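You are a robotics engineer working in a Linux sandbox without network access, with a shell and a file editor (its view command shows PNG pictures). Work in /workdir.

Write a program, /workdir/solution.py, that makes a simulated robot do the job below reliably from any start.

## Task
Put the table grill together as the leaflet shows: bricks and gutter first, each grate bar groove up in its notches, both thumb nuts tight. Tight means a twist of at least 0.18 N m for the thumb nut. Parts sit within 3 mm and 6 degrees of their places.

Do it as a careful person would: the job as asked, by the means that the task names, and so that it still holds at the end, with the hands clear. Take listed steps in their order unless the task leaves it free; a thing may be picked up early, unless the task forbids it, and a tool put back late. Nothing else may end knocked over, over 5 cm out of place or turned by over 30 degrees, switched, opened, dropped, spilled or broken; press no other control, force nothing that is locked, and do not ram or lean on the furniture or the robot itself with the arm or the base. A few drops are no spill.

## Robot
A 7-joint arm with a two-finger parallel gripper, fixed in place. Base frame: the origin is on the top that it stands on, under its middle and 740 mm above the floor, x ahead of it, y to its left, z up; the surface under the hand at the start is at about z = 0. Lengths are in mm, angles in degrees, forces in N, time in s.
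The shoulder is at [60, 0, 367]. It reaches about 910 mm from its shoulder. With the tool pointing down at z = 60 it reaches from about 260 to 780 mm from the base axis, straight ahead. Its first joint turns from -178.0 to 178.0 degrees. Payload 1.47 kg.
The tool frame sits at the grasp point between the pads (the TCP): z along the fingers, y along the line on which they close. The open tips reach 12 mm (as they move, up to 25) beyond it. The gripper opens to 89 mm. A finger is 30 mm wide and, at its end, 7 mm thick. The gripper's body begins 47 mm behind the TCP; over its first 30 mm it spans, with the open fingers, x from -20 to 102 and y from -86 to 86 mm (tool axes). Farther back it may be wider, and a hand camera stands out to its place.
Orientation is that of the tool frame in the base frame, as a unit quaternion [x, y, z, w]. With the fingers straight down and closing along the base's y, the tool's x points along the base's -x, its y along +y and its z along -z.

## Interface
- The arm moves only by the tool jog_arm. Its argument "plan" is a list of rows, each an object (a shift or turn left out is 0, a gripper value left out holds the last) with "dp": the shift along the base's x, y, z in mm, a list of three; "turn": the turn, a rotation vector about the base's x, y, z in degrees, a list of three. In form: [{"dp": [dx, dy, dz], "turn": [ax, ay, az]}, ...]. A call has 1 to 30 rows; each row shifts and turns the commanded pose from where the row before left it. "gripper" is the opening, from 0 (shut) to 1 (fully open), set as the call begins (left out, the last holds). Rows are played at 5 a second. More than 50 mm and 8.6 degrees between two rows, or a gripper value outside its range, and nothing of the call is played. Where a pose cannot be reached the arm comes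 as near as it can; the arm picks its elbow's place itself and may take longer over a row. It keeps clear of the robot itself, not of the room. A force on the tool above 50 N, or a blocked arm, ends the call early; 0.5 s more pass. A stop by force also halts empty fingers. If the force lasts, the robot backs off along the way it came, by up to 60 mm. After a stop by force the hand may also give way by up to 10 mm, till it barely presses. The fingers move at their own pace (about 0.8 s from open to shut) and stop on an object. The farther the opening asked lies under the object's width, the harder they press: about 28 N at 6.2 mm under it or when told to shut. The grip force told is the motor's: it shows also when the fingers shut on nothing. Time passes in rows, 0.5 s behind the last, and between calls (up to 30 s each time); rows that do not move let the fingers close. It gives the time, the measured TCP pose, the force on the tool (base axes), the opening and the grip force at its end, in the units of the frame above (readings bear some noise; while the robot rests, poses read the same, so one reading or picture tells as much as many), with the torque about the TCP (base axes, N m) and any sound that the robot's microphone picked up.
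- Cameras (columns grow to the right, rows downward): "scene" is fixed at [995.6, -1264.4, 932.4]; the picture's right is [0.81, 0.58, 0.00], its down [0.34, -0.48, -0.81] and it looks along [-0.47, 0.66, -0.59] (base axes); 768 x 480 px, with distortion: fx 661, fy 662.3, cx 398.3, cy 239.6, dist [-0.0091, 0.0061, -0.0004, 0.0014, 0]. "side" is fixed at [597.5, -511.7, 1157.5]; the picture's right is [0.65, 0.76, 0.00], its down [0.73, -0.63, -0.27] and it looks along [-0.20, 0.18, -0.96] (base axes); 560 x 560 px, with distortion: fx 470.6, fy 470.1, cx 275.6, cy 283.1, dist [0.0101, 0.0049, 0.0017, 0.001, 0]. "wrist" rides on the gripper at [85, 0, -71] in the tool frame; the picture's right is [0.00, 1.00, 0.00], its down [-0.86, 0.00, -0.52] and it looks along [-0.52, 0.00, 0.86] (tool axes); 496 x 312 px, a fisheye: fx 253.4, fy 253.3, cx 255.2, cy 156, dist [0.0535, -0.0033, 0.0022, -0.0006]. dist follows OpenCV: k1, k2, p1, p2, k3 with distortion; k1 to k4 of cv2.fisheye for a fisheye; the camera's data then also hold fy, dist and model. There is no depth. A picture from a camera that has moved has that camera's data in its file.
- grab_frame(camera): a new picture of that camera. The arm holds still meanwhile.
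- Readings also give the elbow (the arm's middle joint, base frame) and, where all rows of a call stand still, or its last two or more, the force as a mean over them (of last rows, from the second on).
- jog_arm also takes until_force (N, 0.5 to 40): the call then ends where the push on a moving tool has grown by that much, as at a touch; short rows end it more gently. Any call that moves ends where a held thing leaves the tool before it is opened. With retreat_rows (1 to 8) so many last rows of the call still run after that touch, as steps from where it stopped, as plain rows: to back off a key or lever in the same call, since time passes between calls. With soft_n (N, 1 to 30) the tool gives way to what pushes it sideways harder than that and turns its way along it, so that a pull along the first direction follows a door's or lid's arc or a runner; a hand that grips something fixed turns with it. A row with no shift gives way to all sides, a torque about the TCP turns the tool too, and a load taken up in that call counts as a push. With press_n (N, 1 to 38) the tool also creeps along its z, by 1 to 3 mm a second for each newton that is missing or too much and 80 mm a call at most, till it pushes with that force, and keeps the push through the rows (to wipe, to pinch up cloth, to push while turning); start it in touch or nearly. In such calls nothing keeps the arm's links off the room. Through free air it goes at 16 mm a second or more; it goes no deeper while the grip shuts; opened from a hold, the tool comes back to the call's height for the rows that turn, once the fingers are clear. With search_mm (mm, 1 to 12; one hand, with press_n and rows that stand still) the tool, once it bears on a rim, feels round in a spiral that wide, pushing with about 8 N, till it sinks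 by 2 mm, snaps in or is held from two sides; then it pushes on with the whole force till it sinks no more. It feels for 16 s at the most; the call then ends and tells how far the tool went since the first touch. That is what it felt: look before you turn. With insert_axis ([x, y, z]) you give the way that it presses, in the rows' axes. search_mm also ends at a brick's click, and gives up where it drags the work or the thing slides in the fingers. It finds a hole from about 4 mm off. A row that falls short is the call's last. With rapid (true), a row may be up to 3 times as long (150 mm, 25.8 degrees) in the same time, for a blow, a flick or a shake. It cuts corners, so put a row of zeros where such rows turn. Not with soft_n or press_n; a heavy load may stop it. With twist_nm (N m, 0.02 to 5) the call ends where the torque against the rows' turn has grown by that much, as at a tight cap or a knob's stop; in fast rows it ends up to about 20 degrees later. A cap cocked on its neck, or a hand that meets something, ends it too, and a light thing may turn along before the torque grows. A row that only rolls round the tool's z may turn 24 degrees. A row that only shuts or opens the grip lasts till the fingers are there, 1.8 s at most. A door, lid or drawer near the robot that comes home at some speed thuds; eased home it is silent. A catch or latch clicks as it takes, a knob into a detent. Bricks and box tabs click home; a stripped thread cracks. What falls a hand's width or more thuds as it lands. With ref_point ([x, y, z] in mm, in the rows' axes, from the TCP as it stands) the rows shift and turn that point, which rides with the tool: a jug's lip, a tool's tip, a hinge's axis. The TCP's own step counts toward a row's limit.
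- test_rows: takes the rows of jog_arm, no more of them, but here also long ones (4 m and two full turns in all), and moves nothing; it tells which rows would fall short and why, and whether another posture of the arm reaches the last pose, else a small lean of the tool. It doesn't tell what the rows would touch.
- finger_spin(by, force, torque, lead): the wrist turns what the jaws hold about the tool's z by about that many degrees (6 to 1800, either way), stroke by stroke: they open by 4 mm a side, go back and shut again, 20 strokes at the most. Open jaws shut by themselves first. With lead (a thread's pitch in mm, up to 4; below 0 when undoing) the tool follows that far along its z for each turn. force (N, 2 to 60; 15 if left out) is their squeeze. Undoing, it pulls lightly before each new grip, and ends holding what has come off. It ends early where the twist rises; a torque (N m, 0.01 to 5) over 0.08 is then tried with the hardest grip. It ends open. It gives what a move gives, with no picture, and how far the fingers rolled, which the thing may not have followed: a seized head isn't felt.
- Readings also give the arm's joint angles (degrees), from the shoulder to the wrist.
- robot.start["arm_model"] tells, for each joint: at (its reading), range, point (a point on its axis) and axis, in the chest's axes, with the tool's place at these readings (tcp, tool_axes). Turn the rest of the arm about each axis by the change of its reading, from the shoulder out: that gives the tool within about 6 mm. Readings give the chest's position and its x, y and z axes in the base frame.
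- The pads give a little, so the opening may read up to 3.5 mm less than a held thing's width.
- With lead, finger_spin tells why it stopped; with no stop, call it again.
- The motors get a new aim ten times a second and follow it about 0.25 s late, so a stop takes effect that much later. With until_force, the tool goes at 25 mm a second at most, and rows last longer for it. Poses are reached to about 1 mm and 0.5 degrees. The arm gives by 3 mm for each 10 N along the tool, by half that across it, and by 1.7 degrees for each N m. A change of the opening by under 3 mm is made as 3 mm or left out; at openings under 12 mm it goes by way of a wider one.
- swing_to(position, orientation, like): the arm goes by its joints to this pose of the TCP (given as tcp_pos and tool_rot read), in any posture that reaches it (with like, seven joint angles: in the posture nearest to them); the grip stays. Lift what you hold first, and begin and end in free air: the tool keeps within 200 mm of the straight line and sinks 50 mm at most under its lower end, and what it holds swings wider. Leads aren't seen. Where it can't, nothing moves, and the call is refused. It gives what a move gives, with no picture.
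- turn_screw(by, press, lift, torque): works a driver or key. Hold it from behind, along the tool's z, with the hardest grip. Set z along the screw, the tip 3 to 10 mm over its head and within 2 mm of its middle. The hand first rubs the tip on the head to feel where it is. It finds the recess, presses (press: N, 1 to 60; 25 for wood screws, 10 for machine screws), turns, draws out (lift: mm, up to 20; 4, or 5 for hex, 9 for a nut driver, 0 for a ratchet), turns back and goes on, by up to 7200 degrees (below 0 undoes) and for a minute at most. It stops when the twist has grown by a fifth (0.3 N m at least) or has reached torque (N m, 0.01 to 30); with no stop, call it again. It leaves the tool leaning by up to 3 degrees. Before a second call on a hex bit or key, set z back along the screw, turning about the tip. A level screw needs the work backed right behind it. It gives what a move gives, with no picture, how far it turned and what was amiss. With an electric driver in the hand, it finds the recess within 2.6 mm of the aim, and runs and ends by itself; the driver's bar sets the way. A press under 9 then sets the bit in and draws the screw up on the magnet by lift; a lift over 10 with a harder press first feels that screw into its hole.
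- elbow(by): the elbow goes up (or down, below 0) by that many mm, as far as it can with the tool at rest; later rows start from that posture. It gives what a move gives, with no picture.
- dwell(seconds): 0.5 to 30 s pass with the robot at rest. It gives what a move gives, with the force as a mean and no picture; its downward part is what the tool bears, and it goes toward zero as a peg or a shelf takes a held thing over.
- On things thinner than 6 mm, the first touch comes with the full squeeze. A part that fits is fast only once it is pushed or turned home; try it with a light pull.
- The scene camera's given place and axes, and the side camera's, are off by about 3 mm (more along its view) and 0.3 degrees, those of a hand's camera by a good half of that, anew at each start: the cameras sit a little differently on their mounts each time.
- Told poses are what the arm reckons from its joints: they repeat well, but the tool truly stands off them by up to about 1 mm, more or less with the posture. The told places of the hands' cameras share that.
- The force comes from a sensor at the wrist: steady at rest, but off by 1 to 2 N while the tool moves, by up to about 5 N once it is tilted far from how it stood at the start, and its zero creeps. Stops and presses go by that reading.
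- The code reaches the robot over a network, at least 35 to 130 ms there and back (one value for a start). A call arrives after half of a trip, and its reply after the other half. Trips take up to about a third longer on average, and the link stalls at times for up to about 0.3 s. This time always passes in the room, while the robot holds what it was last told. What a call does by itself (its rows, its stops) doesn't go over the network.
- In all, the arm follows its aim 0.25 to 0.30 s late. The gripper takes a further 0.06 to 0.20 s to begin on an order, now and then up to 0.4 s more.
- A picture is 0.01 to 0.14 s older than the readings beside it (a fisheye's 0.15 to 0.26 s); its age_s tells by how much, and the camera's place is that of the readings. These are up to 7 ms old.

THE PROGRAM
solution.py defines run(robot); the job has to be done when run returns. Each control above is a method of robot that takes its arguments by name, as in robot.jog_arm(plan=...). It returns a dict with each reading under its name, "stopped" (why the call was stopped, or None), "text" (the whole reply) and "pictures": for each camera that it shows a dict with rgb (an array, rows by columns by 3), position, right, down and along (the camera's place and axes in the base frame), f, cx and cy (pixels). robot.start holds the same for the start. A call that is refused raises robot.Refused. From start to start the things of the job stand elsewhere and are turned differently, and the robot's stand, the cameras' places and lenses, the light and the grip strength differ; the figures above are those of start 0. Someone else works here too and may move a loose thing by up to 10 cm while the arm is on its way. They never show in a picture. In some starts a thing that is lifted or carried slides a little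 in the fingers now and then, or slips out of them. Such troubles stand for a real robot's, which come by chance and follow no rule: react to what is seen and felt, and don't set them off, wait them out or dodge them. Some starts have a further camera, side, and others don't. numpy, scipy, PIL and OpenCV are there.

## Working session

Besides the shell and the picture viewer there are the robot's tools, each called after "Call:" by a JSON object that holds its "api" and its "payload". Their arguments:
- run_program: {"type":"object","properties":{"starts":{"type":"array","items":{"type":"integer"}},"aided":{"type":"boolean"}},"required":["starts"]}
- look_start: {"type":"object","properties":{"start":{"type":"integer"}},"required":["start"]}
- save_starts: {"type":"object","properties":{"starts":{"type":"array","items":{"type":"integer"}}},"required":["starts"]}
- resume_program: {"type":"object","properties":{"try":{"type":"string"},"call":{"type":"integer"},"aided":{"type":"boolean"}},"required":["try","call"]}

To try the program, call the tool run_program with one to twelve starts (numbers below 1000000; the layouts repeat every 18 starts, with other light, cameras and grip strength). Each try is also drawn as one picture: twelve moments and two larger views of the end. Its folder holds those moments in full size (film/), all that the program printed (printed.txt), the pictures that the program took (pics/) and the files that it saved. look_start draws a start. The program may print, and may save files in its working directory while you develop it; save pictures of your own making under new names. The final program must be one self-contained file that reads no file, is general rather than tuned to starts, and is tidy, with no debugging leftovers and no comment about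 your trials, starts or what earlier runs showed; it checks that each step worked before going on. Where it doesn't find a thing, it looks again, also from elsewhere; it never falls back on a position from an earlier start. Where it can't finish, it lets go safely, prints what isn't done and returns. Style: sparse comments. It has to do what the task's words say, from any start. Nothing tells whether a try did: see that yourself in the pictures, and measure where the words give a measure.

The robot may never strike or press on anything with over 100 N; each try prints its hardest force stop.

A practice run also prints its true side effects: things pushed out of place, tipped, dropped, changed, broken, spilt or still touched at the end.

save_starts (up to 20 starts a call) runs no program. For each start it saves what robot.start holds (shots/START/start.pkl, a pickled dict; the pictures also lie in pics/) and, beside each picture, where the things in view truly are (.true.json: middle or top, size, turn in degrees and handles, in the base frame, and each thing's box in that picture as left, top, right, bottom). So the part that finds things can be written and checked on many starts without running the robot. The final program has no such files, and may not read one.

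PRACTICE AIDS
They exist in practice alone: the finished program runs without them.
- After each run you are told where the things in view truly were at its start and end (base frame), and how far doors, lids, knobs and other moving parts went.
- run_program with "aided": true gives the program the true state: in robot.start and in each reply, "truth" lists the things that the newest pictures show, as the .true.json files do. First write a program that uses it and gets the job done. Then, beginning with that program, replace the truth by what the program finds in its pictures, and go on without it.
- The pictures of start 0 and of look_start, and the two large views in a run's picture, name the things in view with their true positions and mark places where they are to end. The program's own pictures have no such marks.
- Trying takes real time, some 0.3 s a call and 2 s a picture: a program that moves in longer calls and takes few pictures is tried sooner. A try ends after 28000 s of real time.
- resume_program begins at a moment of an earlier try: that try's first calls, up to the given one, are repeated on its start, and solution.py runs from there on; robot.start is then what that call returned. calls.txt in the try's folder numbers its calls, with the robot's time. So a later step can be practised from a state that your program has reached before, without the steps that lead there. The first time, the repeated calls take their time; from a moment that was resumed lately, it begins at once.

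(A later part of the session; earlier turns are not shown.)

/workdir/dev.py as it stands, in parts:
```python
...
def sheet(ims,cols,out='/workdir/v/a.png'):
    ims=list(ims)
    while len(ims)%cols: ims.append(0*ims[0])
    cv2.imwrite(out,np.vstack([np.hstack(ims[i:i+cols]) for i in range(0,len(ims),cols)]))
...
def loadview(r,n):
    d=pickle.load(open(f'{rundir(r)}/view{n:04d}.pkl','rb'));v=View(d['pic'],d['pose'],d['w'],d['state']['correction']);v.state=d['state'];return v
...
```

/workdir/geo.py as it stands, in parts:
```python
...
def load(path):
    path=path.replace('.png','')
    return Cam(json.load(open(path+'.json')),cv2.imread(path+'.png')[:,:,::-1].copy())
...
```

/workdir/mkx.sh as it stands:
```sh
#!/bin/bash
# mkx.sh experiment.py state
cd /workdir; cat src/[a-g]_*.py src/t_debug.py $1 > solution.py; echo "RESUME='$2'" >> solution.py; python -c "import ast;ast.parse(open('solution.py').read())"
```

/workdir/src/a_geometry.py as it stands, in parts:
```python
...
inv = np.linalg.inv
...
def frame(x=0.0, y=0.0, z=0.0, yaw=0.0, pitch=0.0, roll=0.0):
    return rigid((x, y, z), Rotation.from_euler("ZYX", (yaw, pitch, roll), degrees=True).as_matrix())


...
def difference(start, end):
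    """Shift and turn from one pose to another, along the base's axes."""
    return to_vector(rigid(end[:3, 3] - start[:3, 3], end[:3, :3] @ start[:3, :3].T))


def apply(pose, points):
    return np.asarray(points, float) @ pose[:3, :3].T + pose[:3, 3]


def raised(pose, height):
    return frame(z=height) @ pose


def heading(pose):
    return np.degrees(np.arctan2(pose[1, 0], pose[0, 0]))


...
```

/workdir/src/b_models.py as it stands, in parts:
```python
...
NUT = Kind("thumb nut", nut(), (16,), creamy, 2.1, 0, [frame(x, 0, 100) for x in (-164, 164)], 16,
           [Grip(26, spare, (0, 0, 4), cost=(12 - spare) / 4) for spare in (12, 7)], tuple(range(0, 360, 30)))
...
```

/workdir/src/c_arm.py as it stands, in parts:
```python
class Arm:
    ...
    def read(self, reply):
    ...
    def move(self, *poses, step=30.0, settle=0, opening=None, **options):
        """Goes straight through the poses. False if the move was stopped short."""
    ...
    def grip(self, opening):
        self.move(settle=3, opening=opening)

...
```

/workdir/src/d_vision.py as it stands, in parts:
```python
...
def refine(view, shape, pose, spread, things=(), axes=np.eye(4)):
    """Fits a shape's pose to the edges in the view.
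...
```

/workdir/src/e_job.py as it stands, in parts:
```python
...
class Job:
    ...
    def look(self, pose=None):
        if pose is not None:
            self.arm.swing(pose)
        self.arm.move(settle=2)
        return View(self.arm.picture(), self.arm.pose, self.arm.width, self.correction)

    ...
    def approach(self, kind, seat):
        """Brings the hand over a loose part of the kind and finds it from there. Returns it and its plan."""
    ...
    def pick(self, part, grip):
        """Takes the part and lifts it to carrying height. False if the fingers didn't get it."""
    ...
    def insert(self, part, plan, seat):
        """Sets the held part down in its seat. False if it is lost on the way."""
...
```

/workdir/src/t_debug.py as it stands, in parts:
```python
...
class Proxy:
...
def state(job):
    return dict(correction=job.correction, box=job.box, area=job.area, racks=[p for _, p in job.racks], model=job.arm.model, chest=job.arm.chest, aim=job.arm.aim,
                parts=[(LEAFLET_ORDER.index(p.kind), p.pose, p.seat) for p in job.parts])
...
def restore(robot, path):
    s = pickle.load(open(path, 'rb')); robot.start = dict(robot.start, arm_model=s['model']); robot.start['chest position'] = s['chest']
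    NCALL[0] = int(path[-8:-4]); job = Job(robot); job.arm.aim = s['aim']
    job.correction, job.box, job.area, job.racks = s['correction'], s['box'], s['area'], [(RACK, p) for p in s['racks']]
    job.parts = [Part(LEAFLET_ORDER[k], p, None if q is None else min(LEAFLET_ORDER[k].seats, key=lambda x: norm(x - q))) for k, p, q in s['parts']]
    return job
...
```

View /workdir/runs/015_start0/film.png

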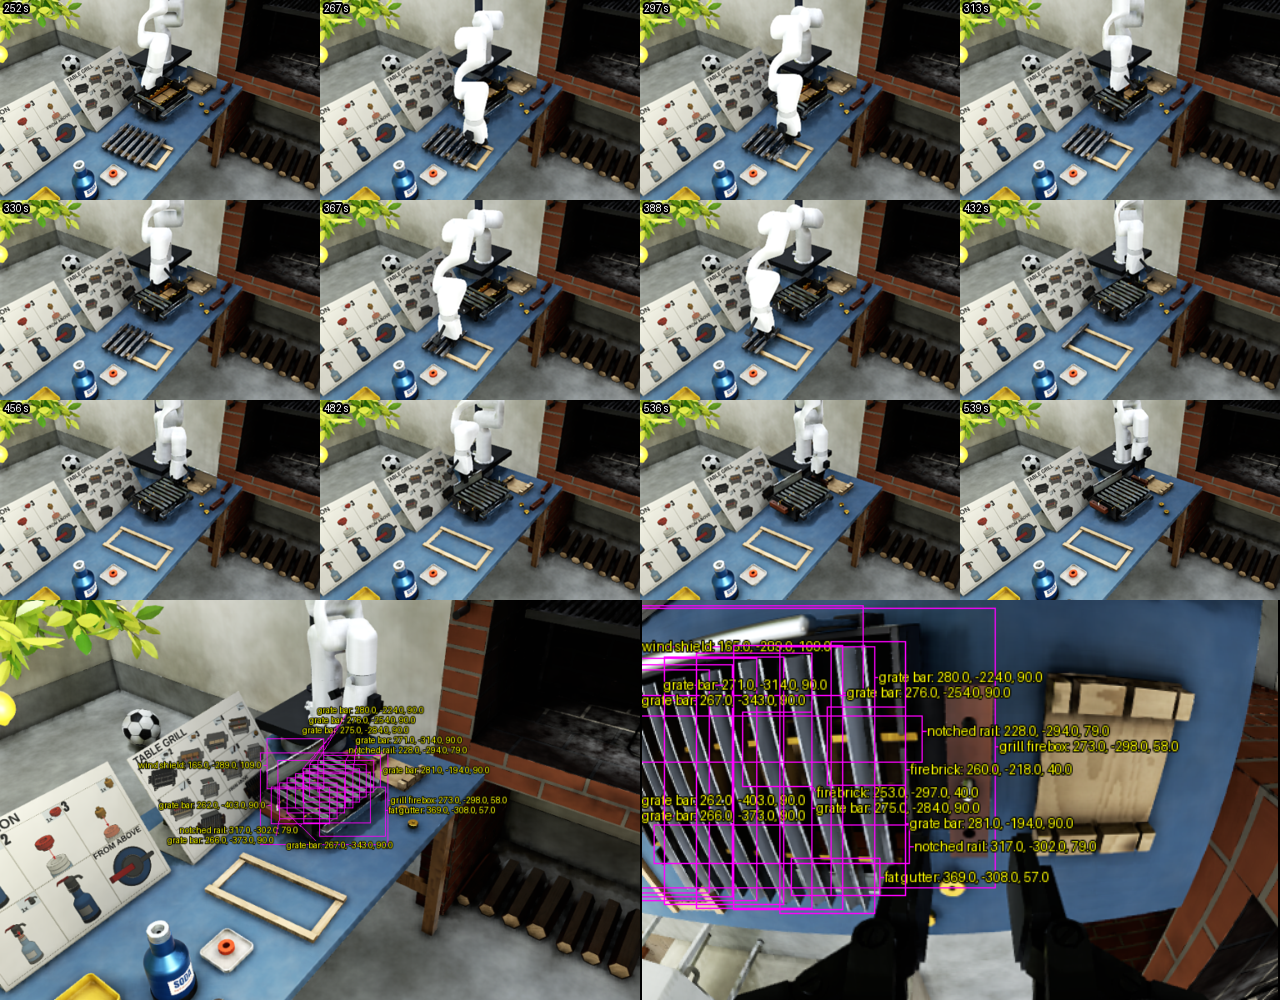

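```bash
cd /workdir && cat > src/x1.py <<'E'
def run(robot):
    robot=Proxy(robot);job=restore(robot,RESUME);a=job.arm
    seat=NUT.seats[0]
    part,plan=job.approach(NUT,seat);job.pick(part,plan.grip);job.insert(part,plan,seat)
    job.look()
    z0=a.pose[2,3]
    for k in range(3):
        a.read(robot.finger_spin(by=360,force=15,torque=0.25,lead=1));a.aim=a.pose
        print(k,round(a.pose[2,3]-z0,1),a.text[:520] if k==0 else a.text[:250])
        job.look()
E
./mkx.sh src/x1.py /workdir/runs/015_start0/state0369.pkl
```

```text
(no output)
```

Call:
{"api": "resume_program", "payload": {"try": "015_start0", "call": 369}}

```text
start 0: the program ran to its end; ended at 656 s after 25 calls; force stops 0; side effects: none; picture: runs/016_start0/film.png
truly, at the start (base frame, mm): grill firebox middle [273.0, -298.0, 58.0], turned 85.0 degrees; firebrick middle [457.0, -461.0, 11.0], turned -177.0 degrees; firebrick middle [488.0, -374.0, 11.0], turned 174.0 degrees; firebrick middle [483.0, -288.0, 11.0], turned -179.0 degrees; fat gutter middle [235.0, 107.0, 11.0], turned -177.0 degrees; notched rail middle [314.0, -58.0, 20.0], turned 176.0 degrees; notched rail middle [317.0, -13.0, 20.0], turned 176.0 degrees; wind shield middle [320.0, 32.0, 50.0], turned 176.0 degrees; grate bar middle [483.0, -606.0, 18.0], turned -175.0 degrees; grate bar middle [447.0, -610.0, 18.0], turned -175.0 degrees; grate bar middle [412.0, -613.0, 18.0], turned -175.0 degrees; grate bar middle [376.0, -616.0, 18.0], turned -175.0 degrees; grate bar middle [340.0, -620.0, 18.0], turned -175.0 degrees; grate bar middle [304.0, -623.0, 18.0], turned -175.0 degrees; grate bar middle [268.0, -626.0, 18.0], turned -175.0 degrees; grate bar middle [232.0, -630.0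, 18.0], turned -175.0 degrees
truly, at the end (base frame, mm): grill firebox middle [273.0, -299.0, 58.0], turned 85.0 degrees; firebrick middle [253.0, -297.0, 40.0], turned -95.0 degrees; firebrick middle [246.0, -375.0, 40.0], turned 84.0 degrees; firebrick middle [260.0, -218.0, 40.0], turned -96.0 degrees; fat gutter middle [369.0, -308.0, 57.0], turned 85.0 degrees; notched rail middle [317.0, -302.0, 79.0], turned 85.0 degrees; notched rail middle [228.0, -294.0, 79.0], turned 85.0 degrees; wind shield middle [165.0, -289.0, 109.0], turned 85.0 degrees; grate bar middle [263.0, -403.0, 90.0], turned 85.0 degrees; grate bar middle [266.0, -373.0, 90.0], turned 85.0 degrees; grate bar middle [267.0, -343.0, 90.0], turned 85.0 degrees; grate bar middle [272.0, -314.0, 90.0], turned -95.0 degrees; grate bar middle [275.0, -284.0, 90.0], turned -95.0 degrees; grate bar middle [276.0, -254.0, 90.0], turned -95.0 degrees; grate bar middle [280.0, -224.0, 90.0], turned -95.0 degrees; grate bar middle [281.0, -194.0, 90.0], turned -96.0 degrees
0 -0.7 t: 588.4
tcp_pos: [237.3, -459.0, 143.9]
tool_rot: [0.05, 0.999, 0.0, 0.007]
ft_force: [-0.4, 0.0, -0.1]
mean force: [-0.47, 0.02, 0.05]
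wrist_torque: [0.01, -0.04, -0.02]
gripper_width: 38.4
gripper_force: 0.1
joint angles: [-36.6, 24.4, -32.9, 123.0, 22.6, 37.9, 100.7]
elbow: [171.9, -119.0, 616.0]
chest position: [-0.1, 0.2, 367.1]
chest axes: [[1.0, 0.0, 0.0], [0.0, 1.0, 0.0], [0.0, 0.0, 1.0]]
fingers rolled: 360.0
strokes: 3
1 -1.5 t: 617.1
tcp_pos: [237.5, -458.9, 143.1]
tool_rot: [0.052, 0.999, -0.002, 0.011]
ft_force: [0.0, -0.2, 0.0]
mean force: [-0.05, -0.23, 0.13]
wrist_torque: [0.02, 0.01, -0.03]
gripper_width: 38.4
gripper_force: 0.0
joint angles: [-31.2, 26.2, -38.6, 1
2 -3.6 t: 654.9
tcp_pos: [236.4, -459.1, 141.0]
tool_rot: [0.137, 0.99, 0.004, 0.012]
ft_force: [-0.3, -0.4, 0.2]
mean force: [-0.2, -0.09, 0.32]
wrist_torque: [0.06, -0.04, -0.02]
gripper_width: 38.4
gripper_force: 0.1
joint angles: [-24.9, 29.7, -45.7, 12
```

```bash
cd /workdir && cut -c1-230 runs/016_start0/log.txt | head -60; tail -5 runs/016_start0/calls.txt | cut -c1-400; python dev.py 016 m $(ls runs/016_start0/view* | sed 's/.*view0*//;s/.pkl//')
```

```text
  plan thumb nut grip 0 take psi -150 give psi 175
    #370 t=540.8 jog_arm 1 {'gripper': 0.42792792792792794} p=[269.7, -133.4, 188.7] w=38.0/0.0 F=[-0.3, -0.2, 0.2] M=[0.02, -0.04, -0.01] 
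    #371 t=542.6 swing_to 0 {} p=[496.1, -209.9, 184.4] w=38.0/0.0 F=[-0.4, 0.0, 0.2] M=[-0.02, -0.05, -0.01] 
    #372 t=543.6 jog_arm 2 {} p=[495.5, -209.8, 184.3] w=38.0/0.0 F=[-0.5, -0.2, -0.2] M=[0.02, -0.06, -0.01] 
  LOOK 373 aim error [-0.08  0.07  0.35  0.14 -0.08 -0.09]
  search thumb nut [1.82]
  refine thumb nut share 1.00 change [ 0.15  0.11  0.   -0.   -0.    0.  ] at [ 495.51 -210.03    0.  ] -150.00
    #374 t=545.5 jog_arm 6 {} p=[496.2, -210.2, 58.8] w=38.0/0.1 F=[-0.4, -0.3, 0.4] M=[0.02, -0.04, -0.02] 
    #375 t=548.1 jog_arm 10 {'until_force': 5} p=[495.6, -210.1, 29.1] w=38.0/0.0 F=[-0.5, -0.1, 0.2] M=[0.01, -0.06, -0.01] 
    #376 t=549.7 jog_arm 3 {'gripper': 0.0} p=[495.7, -210.1, 29.1] w=24.8/27.9 F=[-0.3, 0.2, 0.2] M=[0.01, -0.05, -0.01] 
    #377 t=550.8 jog_arm 3 {} p=[495.2, -210.2, 53.1] w=24.8/27.9 F=[-0.2, 0.0, -0.5] M=[-0.01, -0.02, -0.01] 
    #378 t=552.6 jog_arm 6 {} p=[495.2, -209.7, 184.2] w=24.8/27.6 F=[-0.6, 0.2, -0.4] M=[-0.03, -0.06, -0.01] 
    #379 t=555.1 swing_to 0 {} p=[240.2, -459.1, 184.2] w=24.8/27.8 F=[-0.5, 0.0, -0.5] M=[-0.01, -0.06, -0.01] 
    #380 t=556.9 jog_arm 2 {} p=[238.8, -460.1, 184.1] w=24.8/28.2 F=[-0.6, -0.3, -0.4] M=[0.05, -0.06, -0.01] 
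  LOOK 381 aim error [ 0.22 -0.1   0.15  0.01 -0.12  0.29]
  refine thumb nut share 0.91 change [-0.19  0.12  0.02 -0.05  0.65  0.  ] at [ 238.73 -459.94  155.13] 174.96
  refine box share 0.84 change [-0.01  0.7   0.   -0.    0.   -0.25] at [ 253.12 -296.68   -0.02] 84.41
    #382 t=558.3 jog_arm 3 {} p=[237.3, -460.1, 149.9] w=24.8/27.5 F=[-0.5, -0.4, -0.4] M=[0.06, -0.06, 0.0] 
    #383 t=559.9 jog_arm 12 {'until_force': 3} p=[237.2, -460.2, 144.6] w=24.8/27.9 F=[-0.3, 0.3, 0.0] M=[0.0, -0.03, -0.01] stopped in row 5: the force on the tool chang
  inserted True [-0.34  0.15 15.62 -0.1   0.15 -0.03]
    #384 t=560.8 jog_arm 2 {} p=[237.2, -460.2, 144.6] w=24.8/27.9 F=[-0.1, 0.2, -0.1] M=[0.02, 0.0, -0.01] 
  LOOK 385 aim error [0. 0. 0. 0. 0. 0.]
    #386 t=588.4 finger_spin 0 {'by': 360, 'force': 15, 'torque': 0.25, 'lead': 1} p=[237.3, -459.0, 143.9] w=38.4/0.1 F=[-0.4, 0.0, -0.1] M=[0.01, -0.04, -0.02] 
    #387 t=589.4 jog_arm 2 {} p=[237.3, -459.0, 143.9] w=38.4/0.1 F=[-0.4, 0.0, 0.2] M=[0.01, -0.05, -0.01] 
  LOOK 388 aim error [0. 0. 0. 0. 0. 0.]
    #389 t=617.1 finger_spin 0 {'by': 360, 'force': 15, 'torque': 0.25, 'lead': 1} p=[237.5, -458.9, 143.1] w=38.4/0.0 F=[0.0, -0.2, 0.0] M=[0.02, 0.01, -0.03] 
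    #390 t=618.1 jog_arm 2 {} p=[237.5, -458.9, 143.1] w=38.4/0.1 F=[-0.1, -0.2, 0.1] M=[0.03, 0.01, -0.03] 
  LOOK 391 aim error [0. 0. 0. 0. 0. 0.]
    #392 t=654.9 finger_spin 0 {'by': 360, 'force': 15, 'torque': 0.25, 'lead': 1} p=[236.4, -459.1, 141.0] w=38.4/0.1 F=[-0.3, -0.4, 0.2] M=[0.06, -0.04, -0.02] 
    #393 t=655.8 jog_arm 2 {} p=[236.4, -459.1, 141.0] w=38.4/0.0 F=[-0.5, -0.4, 0.3] M=[0.05, -0.06, -0.01] 
  LOOK 394 aim error [0. 0. 0. 0. 0. 0.]
390 618.1 s jog_arm
391 618.1 s grab_frame
392 654.9 s finger_spin
393 655.8 s jog_arm
394 655.9 s grab_frame
```

View /workdir/v/a.png

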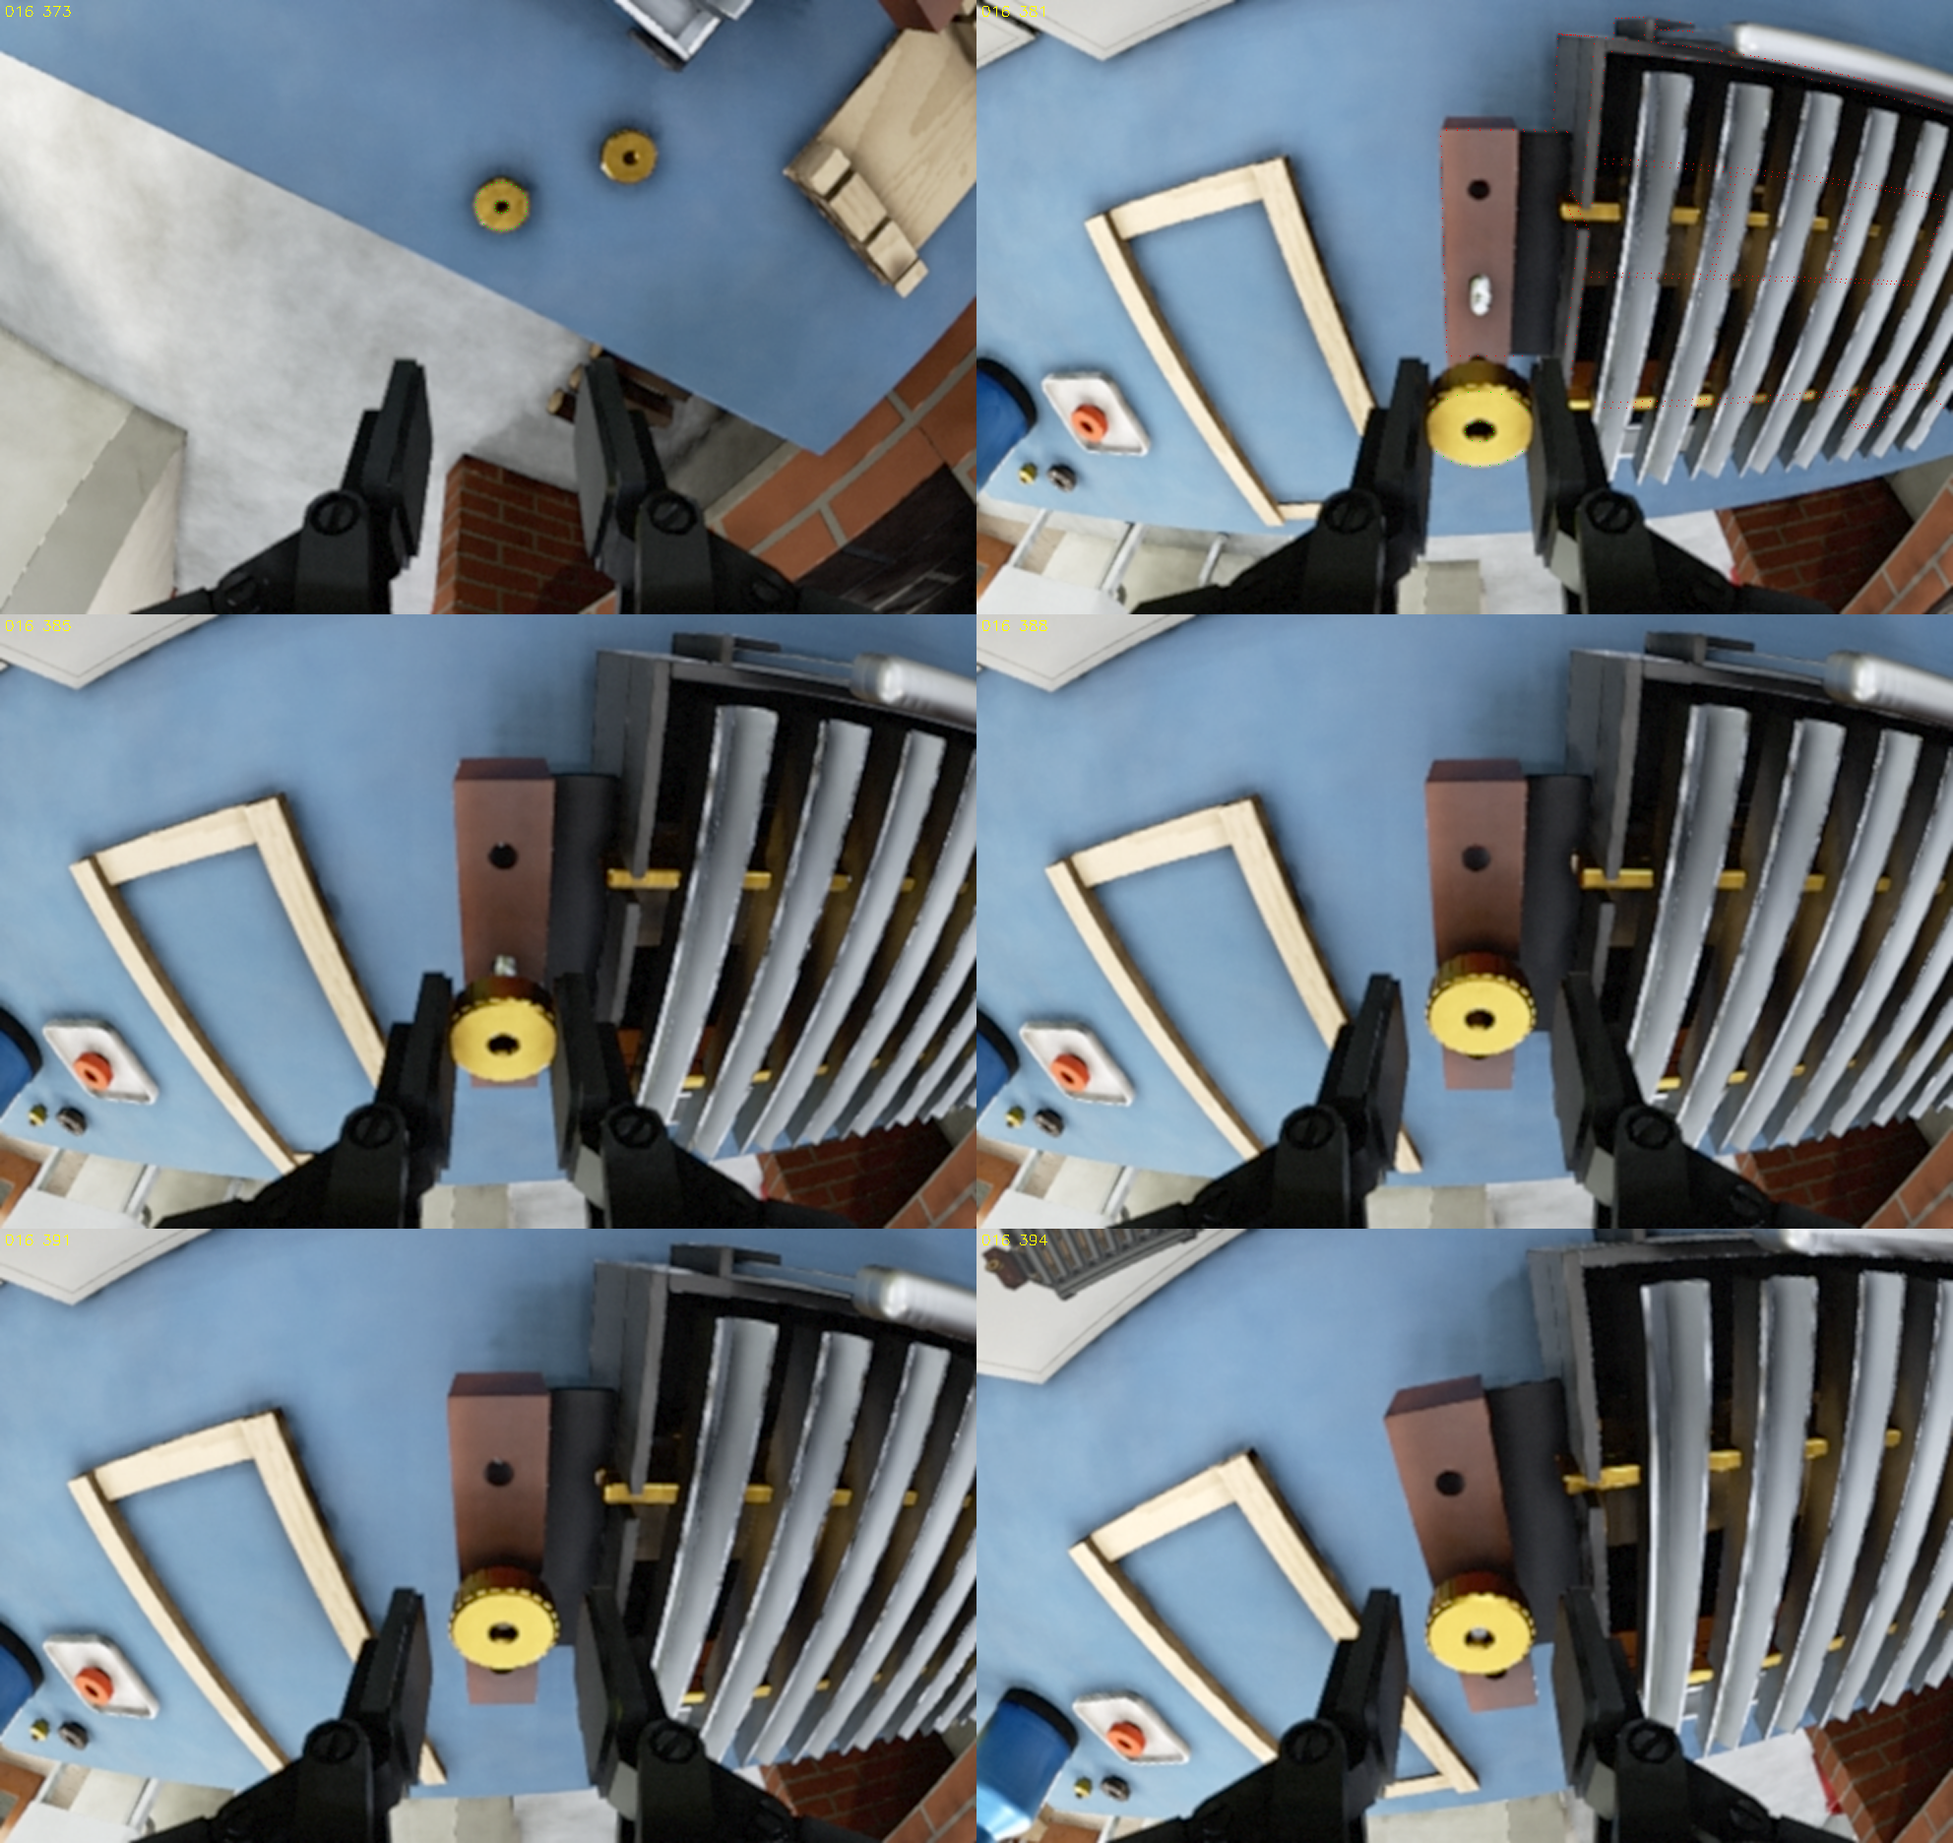

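```bash
cd /workdir && cat > t.py <<'E'
exec(open('dev.py').read().split("if __name__")[0])
for n in (385,388,391,394):
    v=loadview('016',n);box=v.state['box'];best=[]
    for z in np.arange(96,119,1.):
        p,s=refine(v,NUT.shape,box@frame(-164,0,z),(0.7,0.7,2,0,0,0));best.append((s,z,apply(inv(box),p[:3,3])))
    print(n,max(best,key=lambda x:x[0]))
E
python t.py
cat > src/x1.py <<'E'
def run(robot):
    robot=Proxy(robot);job=restore(robot,RESUME);a=job.arm;NCALL[0]=500;a.aim=a.pose
    z0=a.pose[2,3]
    for k in range(4):
        r=robot.finger_spin(by=360,force=15,torque=0.25,lead=1);a.read(r);a.aim=a.pose
        print(k,round(a.pose[2,3]-z0,1),round(heading(a.pose)),r['stopped'],a.text[a.text.find('fingers rolled'):].replace('\n','|'))
        job.look()
    print([k for k in r])
E
./mkx.sh src/x1.py /workdir/runs/015_start0/state0369.pkl
```

```text
385 (np.float64(0.9117647058823529), np.float64(113.0), array([-164.08,   -0.27,  115.72]))
388 (np.float64(0.9090909090909091), np.float64(103.0), array([-163.18,   -0.74,  105.54]))
391 (np.float64(0.9318181818181818), np.float64(103.0), array([-162.95,   -0.56,  105.23]))
394 (np.float64(0.8181818181818182), np.float64(102.0), array([-163.16,   -0.51,  103.79]))
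```

Call:
{"api": "resume_program", "payload": {"try": "016_start0", "call": 385}}

```text
start 0: the program ran to its end; ended at 617 s after 12 calls; force stops 0; side effects: tg nut1 is still touched; picture: runs/017_start0/film.png
truly, at the start (base frame, mm): grill firebox middle [273.0, -298.0, 58.0], turned 85.0 degrees; firebrick middle [457.0, -461.0, 11.0], turned -177.0 degrees; firebrick middle [488.0, -374.0, 11.0], turned 174.0 degrees; firebrick middle [483.0, -288.0, 11.0], turned -179.0 degrees; fat gutter middle [235.0, 107.0, 11.0], turned -177.0 degrees; notched rail middle [314.0, -58.0, 20.0], turned 176.0 degrees; notched rail middle [317.0, -13.0, 20.0], turned 176.0 degrees; wind shield middle [320.0, 32.0, 50.0], turned 176.0 degrees; grate bar middle [483.0, -606.0, 18.0], turned -175.0 degrees; grate bar middle [447.0, -610.0, 18.0], turned -175.0 degrees; grate bar middle [412.0, -613.0, 18.0], turned -175.0 degrees; grate bar middle [376.0, -616.0, 18.0], turned -175.0 degrees; grate bar middle [340.0, -620.0, 18.0], turned -175.0 degrees; grate bar middle [304.0, -623.0, 18.0], turned -175.0 degrees; grate bar middle [268.0, -626.0, 18.0], turned -175.0 degrees; grate bar middle [232.0, -630.0, 18.0], turned -175.0 degrees
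truly, at the end (base frame, mm): grill firebox middle [273.0, -299.0, 58.0], turned 85.0 degrees; firebrick middle [253.0, -297.0, 40.0], turned -95.0 degrees; firebrick middle [245.0, -375.0, 40.0], turned 84.0 degrees; firebrick middle [260.0, -218.0, 40.0], turned -96.0 degrees; fat gutter middle [369.0, -308.0, 57.0], turned 85.0 degrees; notched rail middle [317.0, -302.0, 79.0], turned 85.0 degrees; notched rail middle [228.0, -294.0, 79.0], turned 85.0 degrees; wind shield middle [165.0, -289.0, 109.0], turned 85.0 degrees; grate bar middle [262.0, -403.0, 90.0], turned 85.0 degrees; grate bar middle [266.0, -373.0, 90.0], turned 85.0 degrees; grate bar middle [267.0, -343.0, 90.0], turned 85.0 degrees; grate bar middle [271.0, -314.0, 90.0], turned -95.0 degrees; grate bar middle [275.0, -284.0, 90.0], turned -96.0 degrees; grate bar middle [276.0, -254.0, 90.0], turned -95.0 degrees; grate bar middle [280.0, -224.0, 90.0], turned -95.0 degrees; grate bar middle [281.0, -194.0, 90.0], turned -96.0 degrees
0 -1.1 174 None fingers rolled: 360.0|strokes: 3
1 0.9 -66 the grip shut on nothing fingers rolled: 60.0|strokes: 1|stopped: the grip shut on nothing
2 0.9 -66 the jaws are shut, and hold nothing fingers rolled: 0.0|strokes: 0|stopped: the jaws are shut, and hold nothing
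3 0.9 -66 the jaws are shut, and hold nothing fingers rolled: 0.0|strokes: 0|stopped: the jaws are shut, and hold nothing
['stopped', 'text', 't', 'tcp_pos', 'tool_rot', 'ft_force', 'mean force', 'wrist_torque', 'gripper_width', 'gripper_force', 'joint angles', 'elbow', 'chest position', 'chest axes', 'fingers rolled', 'strokes', 'pictures']
```

```bash
cd /workdir && cat > src/x1.py <<'E'
def tail(r): return r['text'][r['text'].find('chest axes'):].split('\n',1)[-1].replace('\n','|')
def run(robot):
    robot=Proxy(robot);job=restore(robot,RESUME);a=job.arm;NCALL[0]=500;a.aim=a.pose
    z0=a.pose[2,3]-15.6;p0=a.pose
    a.move(settle=3,press_n=6,search_mm=3);a.aim=a.pose
    print('search',difference(p0,a.pose),a.force,tail(robot.last))
    for k in range(9):
        r=robot.finger_spin(by=360,force=15,torque=0.3,lead=1);a.read(r);a.aim=a.pose
        v=job.look();p,s=refine(v,NUT.shape,job.box@frame(-163.5,0,100+a.pose[2,3]-z0),(0.7,0.7,2,0,0,0))
        print(k,round(a.pose[2,3]-z0,1),round(heading(a.pose)),tail(r),apply(inv(job.box),p[:3,3]),round(s,2),round(time.time()-T0))
        if r['stopped']:break
    a.grip(0);print(a.width,a.torque)
    for k in range(3):
        p=a.pose;a.move(a.aim@frame(yaw=10),step=1,twist_nm=0.25);print(difference(p,a.pose)[5].round(1),a.torque,tail(robot.last))
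E
./mkx.sh src/x1.py /workdir/runs/015_start0/state0369.pkl
```

```text
(no output)
```

Call:
{"api": "resume_program", "payload": {"try": "016_start0", "call": 385}}

```text
start 0: the program ran to its end; ended at 755 s after 26 calls; force stops 0; side effects: tg nut1 is still touched; picture: runs/018_start0/film.png
truly, at the start (base frame, mm): grill firebox middle [273.0, -298.0, 58.0], turned 85.0 degrees; firebrick middle [457.0, -461.0, 11.0], turned -177.0 degrees; firebrick middle [488.0, -374.0, 11.0], turned 174.0 degrees; firebrick middle [483.0, -288.0, 11.0], turned -179.0 degrees; fat gutter middle [235.0, 107.0, 11.0], turned -177.0 degrees; notched rail middle [314.0, -58.0, 20.0], turned 176.0 degrees; notched rail middle [317.0, -13.0, 20.0], turned 176.0 degrees; wind shield middle [320.0, 32.0, 50.0], turned 176.0 degrees; grate bar middle [483.0, -606.0, 18.0], turned -175.0 degrees; grate bar middle [447.0, -610.0, 18.0], turned -175.0 degrees; grate bar middle [412.0, -613.0, 18.0], turned -175.0 degrees; grate bar middle [376.0, -616.0, 18.0], turned -175.0 degrees; grate bar middle [340.0, -620.0, 18.0], turned -175.0 degrees; grate bar middle [304.0, -623.0, 18.0], turned -175.0 degrees; grate bar middle [268.0, -626.0, 18.0], turned -175.0 degrees; grate bar middle [232.0, -630.0, 18.0], turned -175.0 degrees
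truly, at the end (base frame, mm): grill firebox middle [273.0, -298.0, 58.0], turned 84.0 degrees; firebrick middle [253.0, -297.0, 40.0], turned -96.0 degrees; firebrick middle [245.0, -375.0, 40.0], turned 84.0 degrees; firebrick middle [260.0, -218.0, 40.0], turned -96.0 degrees; fat gutter middle [368.0, -308.0, 57.0], turned 85.0 degrees; notched rail middle [317.0, -302.0, 79.0], turned 84.0 degrees; notched rail middle [227.0, -294.0, 79.0], turned 84.0 degrees; wind shield middle [165.0, -289.0, 109.0], turned 85.0 degrees; grate bar middle [262.0, -403.0, 90.0], turned 85.0 degrees; grate bar middle [265.0, -373.0, 90.0], turned 85.0 degrees; grate bar middle [267.0, -343.0, 90.0], turned 85.0 degrees; grate bar middle [271.0, -314.0, 90.0], turned -95.0 degrees; grate bar middle [274.0, -284.0, 90.0], turned -96.0 degrees; grate bar middle [276.0, -254.0, 90.0], turned -96.0 degrees; grate bar middle [280.0, -224.0, 90.0], turned -96.0 degrees; grate bar middle [281.0, -194.0, 90.0], turned -96.0 degrees
search [ 0.3   0.8  -9.7  -0.11  0.01 -0.12] [ 0.5 -0.4  0.9] stopped in row 3: it sank and bears again, or is held from two sides; the commanded pose is now the measured one
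0 5.5 174 fingers rolled: 360.0|strokes: 3 [-163.28    0.05  104.38] 0.89 64
1 4.4 174 fingers rolled: 360.0|strokes: 3 [-163.05   -0.19  103.63] 0.91 122
2 3.1 174 fingers rolled: 360.0|strokes: 3 [-163.29   -0.13  102.46] 0.95 177
3 2.3 174 fingers rolled: 360.0|strokes: 3 [-162.83    0.01  101.36] 0.86 227
4 1.5 174 fingers rolled: 360.0|strokes: 3 [-162.91   -0.04  100.8 ] 0.91 282
5 0.7 174 fingers rolled: 360.0|strokes: 3 [-162.88   -0.03   99.48] 0.84 334
6 0.8 162 fingers rolled: 10.0|strokes: 2|stopped: the twist at the wrist rose to the torque asked for [-163.35   -0.05   99.93] 0.77 361
25.2 [ 0.35 -0.16  0.04]
-1.1 [ 0.16 -0.08 -0.12] stopped in row 2: the torque grew by the amount asked; the commanded pose is now the measured one
-0.8 [ 0.17 -0.02  0.09] stopped in row 2: the torque grew by the amount asked; the commanded pose is now the measured one
0.0 [-0.03  0.   -0.01] stopped in row 2: the torque grew by the amount asked; the commanded pose is now the measured one
```

```bash
cd /workdir && tail -12 runs/018_start0/calls.txt; python -c "
import pickle;s=pickle.load(open('runs/015_start0/state0369.pkl','rb'));print(s['model']['range'].tolist())"; tail -9 runs/018_start0/log.txt | cut -c1-200
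cat > src/x1.py <<'E'
def tail(r): return r['text'][r['text'].find('chest axes'):].split('\n',1)[-1].replace('\n','|')
def run(robot):
    robot=Proxy(robot);job=restore(robot,RESUME);a=job.arm;NCALL[0]=500;a.aim=a.pose
    a.grip(0);a.move(settle=3,soft_n=1);a.aim=a.pose;a.move(settle=3);print(a.force,a.torque);p=a.pose
    for k in range(30):
        a.move(a.aim@frame(yaw=0.5 if k<8 else 2),settle=2);print(difference(p,a.pose)[5].round(1),a.torque[2],tail(robot.last),end='; ')
    a.grip(38);a.move(raised(a.aim,50));job.look()
E
./mkx.sh src/x1.py /workdir/runs/015_start0/state0369.pkl
```

```text
400 708.3 s jog_arm
401 708.4 s grab_frame
402 736.1 s finger_spin
403 737.1 s jog_arm
404 737.1 s grab_frame
405 749.5 s finger_spin
406 750.5 s jog_arm
407 750.6 s grab_frame
408 752.2 s jog_arm
409 753.1 s jog_arm
410 754.0 s jog_arm
411 754.8 s jog_arm
[[-175.0, 175.0], [-116.0, 118.0], [-175.0, 175.0], [-3.0, 181.0], [-175.0, 175.0], [-95.0, 178.0], [-175.0, 175.0]]
  refine thumb nut share 0.84 change [ 0.62 -0.03 -1.22  0.    0.   -0.  ] at [ 238.71 -458.89   99.49] 84.67
    #520 t=749.5 finger_spin 0 {'by': 360, 'force': 15, 'torque': 0.3, 'lead': 1} p=[236.2, -458.1, 129.9] w=38.4/0.1 F=[0.1, -0.7, 0.2] M=[0.1, 0.03, -0.01] the twist at the wrist rose to the torque 
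    #521 t=750.5 jog_arm 2 {} p=[236.2, -458.1, 129.9] w=38.4/0.1 F=[-0.2, -0.6, 0.3] M=[0.09, -0.01, 0.0] 
  LOOK 522 aim error [0. 0. 0. 0. 0. 0.]
  refine thumb nut share 0.77 change [ 0.15 -0.05 -0.87 -0.   -0.   -0.  ] at [ 238.69 -459.36   99.94] 84.67
    #523 t=752.2 jog_arm 3 {'gripper': 0.0} p=[236.2, -458.1, 129.9] w=25.2/27.7 F=[-0.3, -1.1, 0.9] M=[0.35, -0.16, 0.04] 
    #524 t=753.1 jog_arm 2 {'twist_nm': 0.25} p=[235.8, -458.1, 129.9] w=25.2/27.9 F=[-0.8, -0.3, 0.6] M=[0.16, -0.08, -0.12] stopped in row 2: the torque grew by the amou
    #525 t=754.0 jog_arm 2 {'twist_nm': 0.25} p=[236.1, -458.2, 129.9] w=25.2/27.8 F=[-0.2, -0.6, 0.4] M=[0.17, -0.02, 0.09] stopped in row 2: the torque grew by the amou
    #526 t=754.8 jog_arm 2 {'twist_nm': 0.25} p=[236.1, -458.3, 129.9] w=25.2/27.2 F=[-0.2, -1.4, 0.3] M=[-0.03, 0.0, -0.01] stopped in row 2: the torque grew by the amou
```

Call:
{"api": "resume_program", "payload": {"try": "018_start0", "call": 407}}

```text
start 0: the program ran to its end; ended at 795 s after 37 calls; force stops 0; side effects: none; picture: runs/019_start0/film.png
truly, at the start (base frame, mm): grill firebox middle [273.0, -298.0, 58.0], turned 85.0 degrees; firebrick middle [457.0, -461.0, 11.0], turned -177.0 degrees; firebrick middle [488.0, -374.0, 11.0], turned 174.0 degrees; firebrick middle [483.0, -288.0, 11.0], turned -179.0 degrees; fat gutter middle [235.0, 107.0, 11.0], turned -177.0 degrees; notched rail middle [314.0, -58.0, 20.0], turned 176.0 degrees; notched rail middle [317.0, -13.0, 20.0], turned 176.0 degrees; wind shield middle [320.0, 32.0, 50.0], turned 176.0 degrees; grate bar middle [483.0, -606.0, 18.0], turned -175.0 degrees; grate bar middle [447.0, -610.0, 18.0], turned -175.0 degrees; grate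 bar middle [412.0, -613.0, 18.0], turned -175.0 degrees; grate bar middle [376.0, -616.0, 18.0], turned -175.0 degrees; grate bar middle [340.0, -620.0, 18.0], turned -175.0 degrees; grate bar middle [304.0, -623.0, 18.0], turned -175.0 degrees; grate bar middle [268.0, -626.0, 18.0], turned -175.0 degrees; grate bar middle [232.0, -630.0, 18.0], turned -175.0 degrees
truly, at the end (base frame, mm): grill firebox middle [273.0, -298.0, 58.0], turned 84.0 degrees; firebrick middle [253.0, -297.0, 40.0], turned -96.0 degrees; firebrick middle [245.0, -375.0, 40.0], turned 84.0 degrees; firebrick middle [260.0, -218.0, 40.0], turned -96.0 degrees; fat gutter middle [368.0, -308.0, 57.0], turned 85.0 degrees; notched rail middle [317.0, -302.0, 79.0], turned 84.0 degrees; notched rail middle [227.0, -294.0, 79.0], turned 84.0 degrees; wind shield middle [165.0, -289.0, 109.0], turned 85.0 degrees; grate bar middle [262.0, -403.0, 90.0], turned 85.0 degrees; grate bar middle [265.0, -373.0, 90.0], turned 85.0 degrees; grate bar middle [267.0, -343.0, 90.0], turned 85.0 degrees; grate bar middle [271.0, -314.0, 90.0], turned -95.0 degrees; grate bar middle [274.0, -284.0, 90.0], turned -96.0 degrees; grate bar middle [276.0, -254.0, 90.0], turned -96.0 degrees; grate bar middle [280.0, -224.0, 90.0], turned -96.0 degrees; grate bar middle [281.0, -194.0, 90.0], turned -96.0 degrees
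[-0.2 -2.   0.1] [ 0.32 -0.18  0.02]
-0.0 -0.07 chest axes: [[1.0, 0.0, 0.0], [0.0, 1.0, 0.0], [0.0, 0.0, 1.0]]; -0.5 0.23 chest axes: [[1.0, 0.0, 0.0], [0.0, 1.0, 0.0], [0.0, 0.0, 1.0]]; -0.9 0.23 chest axes: [[1.0, 0.0, 0.0], [0.0, 1.0, 0.0], [0.0, 0.0, 1.0]]; -1.1 0.2 chest axes: [[1.0, 0.0, 0.0], [0.0, 1.0, 0.0], [0.0, 0.0, 1.0]]; -1.6 0.35 chest axes: [[1.0, 0.0, 0.0], [0.0, 1.0, 0.0], [0.0, 0.0, 1.0]]; -2.2 0.3 chest axes: [[1.0, 0.0, 0.0], [0.0, 1.0, 0.0], [0.0, 0.0, 1.0]]; -2.8 0.3 chest axes: [[1.0, 0.0, 0.0], [0.0, 1.0, 0.0], [0.0, 0.0, 1.0]]; -3.2 0.25 chest axes: [[1.0, 0.0, 0.0], [0.0, 1.0, 0.0], [0.0, 0.0, 1.0]]; -5.4 0.28 chest axes: [[1.0, 0.0, 0.0], [0.0, 1.0, 0.0], [0.0, 0.0, 1.0]]; -7.5 0.2 chest axes: [[1.0, 0.0, 0.0], [0.0, 1.0, 0.0], [0.0, 0.0, 1.0]]; -9.2 0.22 chest axes: [[1.0, 0.0, 0.0], [0.0, 1.0, 0.0], [0.0, 0.0, 1.0]]; -11.6 0.2 chest axes: [[1.0, 0.0, 0.0], [0.0, 1.0, 0.0], [0.0, 0.0, 1.0]]; -13.5 0.21 chest axes: [[1.0, 0.0, 0.0], [0.0, 1.0, 0.0], [0.0, 0.0, 1.0]]; -15.3 0.18 chest axes: [[1.0, 0.0, 0.0], [0.0, 1.0, 0.0], [0.0, 0.0, 1.0]]; -17.7 0.24 chest axes: [[1.0, 0.0, 0.0], [0.0, 1.0, 0.0], [0.0, 0.0, 1.0]]; -19.5 0.24 chest axes: [[1.0, 0.0, 0.0], [0.0, 1.0, 0.0], [0.0, 0.0, 1.0]]; -21.4 0.15 chest axes: [[1.0, 0.0, 0.0], [0.0, 1.0, 0.0], [0.0, 0.0, 1.0]]; -23.4 0.15 chest axes: [[1.0, 0.0, 0.0], [0.0, 1.0, 0.0], [0.0, 0.0, 1.0]]; -25.5 0.12 chest axes: [[1.0, 0.0, 0.0], [0.0, 1.0, 0.0], [0.0, 0.0, 1.0]]; -27.7 0.09 chest axes: [[1.0, 0.0, 0.0], [0.0, 1.0, 0.0], [0.0, 0.0, 1.0]]; -29.6 0.03 chest axes: [[1.0, 0.0, 0.0], [0.0, 1.0, 0.0], [0.0, 0.0, 1.0]]; -31.6 -0.01 chest axes: [[1.0, 0.0, 0.0], [0.0, 1.0, 0.0], [0.0, 0.0, 1.0]]; -33.9 0.03 chest axes: [[1.0, 0.0, 0.0], [0.0, 1.0, 0.0], [0.0, 0.0, 1.0]]; -35.9 -0.06 chest axes: [[1.0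, 0.0, 0.0], [0.0, 1.0, 0.0], [0.0, 0.0, 1.0]]; -38.0 -0.15 chest axes: [[1.0, 0.0, 0.0], [0.0, 1.0, 0.0], [0.0, 0.0, 1.0]]; -40.1 -0.12 chest axes: [[1.0, 0.0, 0.0], [0.0, 1.0, 0.0], [0.0, 0.0, 1.0]]; -41.9 -0.12 chest axes: [[1.0, 0.0, 0.0], [0.0, 1.0, 0.0], [0.0, 0.0, 1.0]]; -43.9 -0.11 chest axes: [[1.0, 0.0, 0.0], [0.0, 1.0, 0.0], [0.0, 0.0, 1.0]]; -45.8 -0.14 chest axes: [[1.0, 0.0, 0.0], [0.0, 1.0, 0.0], [0.0, 0.0, 1.0]]; -47.7 0.3 chest axes: [[1.0, 0.0, 0.0], [0.0, 1.0, 0.0], [0.0, 0.0, 1.0]];
```

```bash
cd /workdir && grep '#' runs/019_start0/log.txt | sed 's/.*p=//' | cut -c1-110 | awk 'NR%2==0 || NR>30'; cat > t.py <<'E'
exec(open('dev.py').read().split("if __name__")[0])
def crop(r,n,x,y,w=40,s=6):
    v=loadview(r,n);im=v.image[max(0,y-w):max(0,y-w)+2*w,x-w:x+w,::-1].astype('u1');return cv2.resize(im,None,fx=s,fy=s,interpolation=cv2.INTER_CUBIC)
sheet([crop('016',373,256,105,20,12),crop('016',385,256,210),crop('018',522,256,210),crop('019',537,256,150,30,8)],4)
E
python t.py
```

```text
[236.4, -458.0, 129.9] w=25.2/27.8 F=[-0.3, -1.4, 0.3] M=[0.32, -0.19, -0.02] 
[236.4, -458.0, 129.9] w=25.2/27.7 F=[0.1, -2.4, 0.3] M=[0.11, -0.1, -0.07] 
[236.4, -458.0, 129.9] w=25.2/27.4 F=[0.0, -2.2, 0.2] M=[0.05, 0.11, 0.23] 
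[236.3, -458.1, 129.9] w=25.2/27.1 F=[-0.2, -1.1, 0.1] M=[-0.01, 0.11, 0.35] 
[236.3, -458.0, 129.8] w=25.6/28.5 F=[-0.7, -0.6, 0.3] M=[0.18, -0.13, 0.3] 
[236.4, -458.0, 129.8] w=25.6/27.9 F=[-0.1, -1.2, 0.6] M=[0.27, -0.08, 0.28] 
[236.5, -458.0, 129.8] w=26.0/27.8 F=[-0.2, -0.4, 0.5] M=[0.11, 0.01, 0.22] 
[236.4, -457.8, 129.7] w=26.5/27.5 F=[-0.2, -1.2, 0.3] M=[0.15, -0.01, 0.21] 
[236.4, -457.7, 129.7] w=26.9/27.8 F=[-0.6, -0.6, 0.2] M=[0.22, -0.1, 0.24] 
[236.7, -458.0, 129.7] w=26.9/27.8 F=[-0.6, -0.9, 0.4] M=[0.19, -0.05, 0.15] 
[236.8, -458.1, 129.6] w=26.9/27.8 F=[-0.4, -0.6, 0.3] M=[0.24, -0.11, 0.12] 
[236.7, -457.9, 129.7] w=26.9/28.2 F=[0.4, -0.6, 0.4] M=[0.02, 0.03, 0.03] 
[236.6, -457.8, 129.6] w=26.5/27.7 F=[-0.1, 0.2, 0.5] M=[0.12, 0.0, 0.03] 
[236.6, -457.7, 129.6] w=26.0/28.1 F=[-0.4, -1.2, 0.2] M=[0.11, -0.12, -0.15] 
[236.6, -457.7, 129.5] w=25.6/27.7 F=[0.0, 0.3, 0.7] M=[0.2, -0.06, -0.12] 
[236.6, -457.6, 129.5] w=25.2/27.9 F=[0.0, 0.6, 0.7] M=[0.08, -0.05, -0.11] 
[236.5, -457.6, 129.2] w=25.2/27.9 F=[-1.6, 1.1, 0.4] M=[0.21, -0.11, -0.14] 
[236.8, -458.0, 129.2] w=25.2/27.8 F=[-2.1, 1.1, 0.2] M=[0.08, -0.1, 0.3] 
[236.8, -457.9, 129.3] w=38.4/0.2 F=[-0.2, -0.6, 0.1] M=[0.08, -0.02, -0.01] 
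[236.7, -457.9, 180.0] w=38.4/0.0 F=[-0.4, -0.6, 0.2] M=[0.09, -0.05, -0.02] 
[236.7, -458.2, 179.7] w=38.4/0.1 F=[-0.2, -0.7, 0.1] M=[0.11, -0.03, -0.02] 
```

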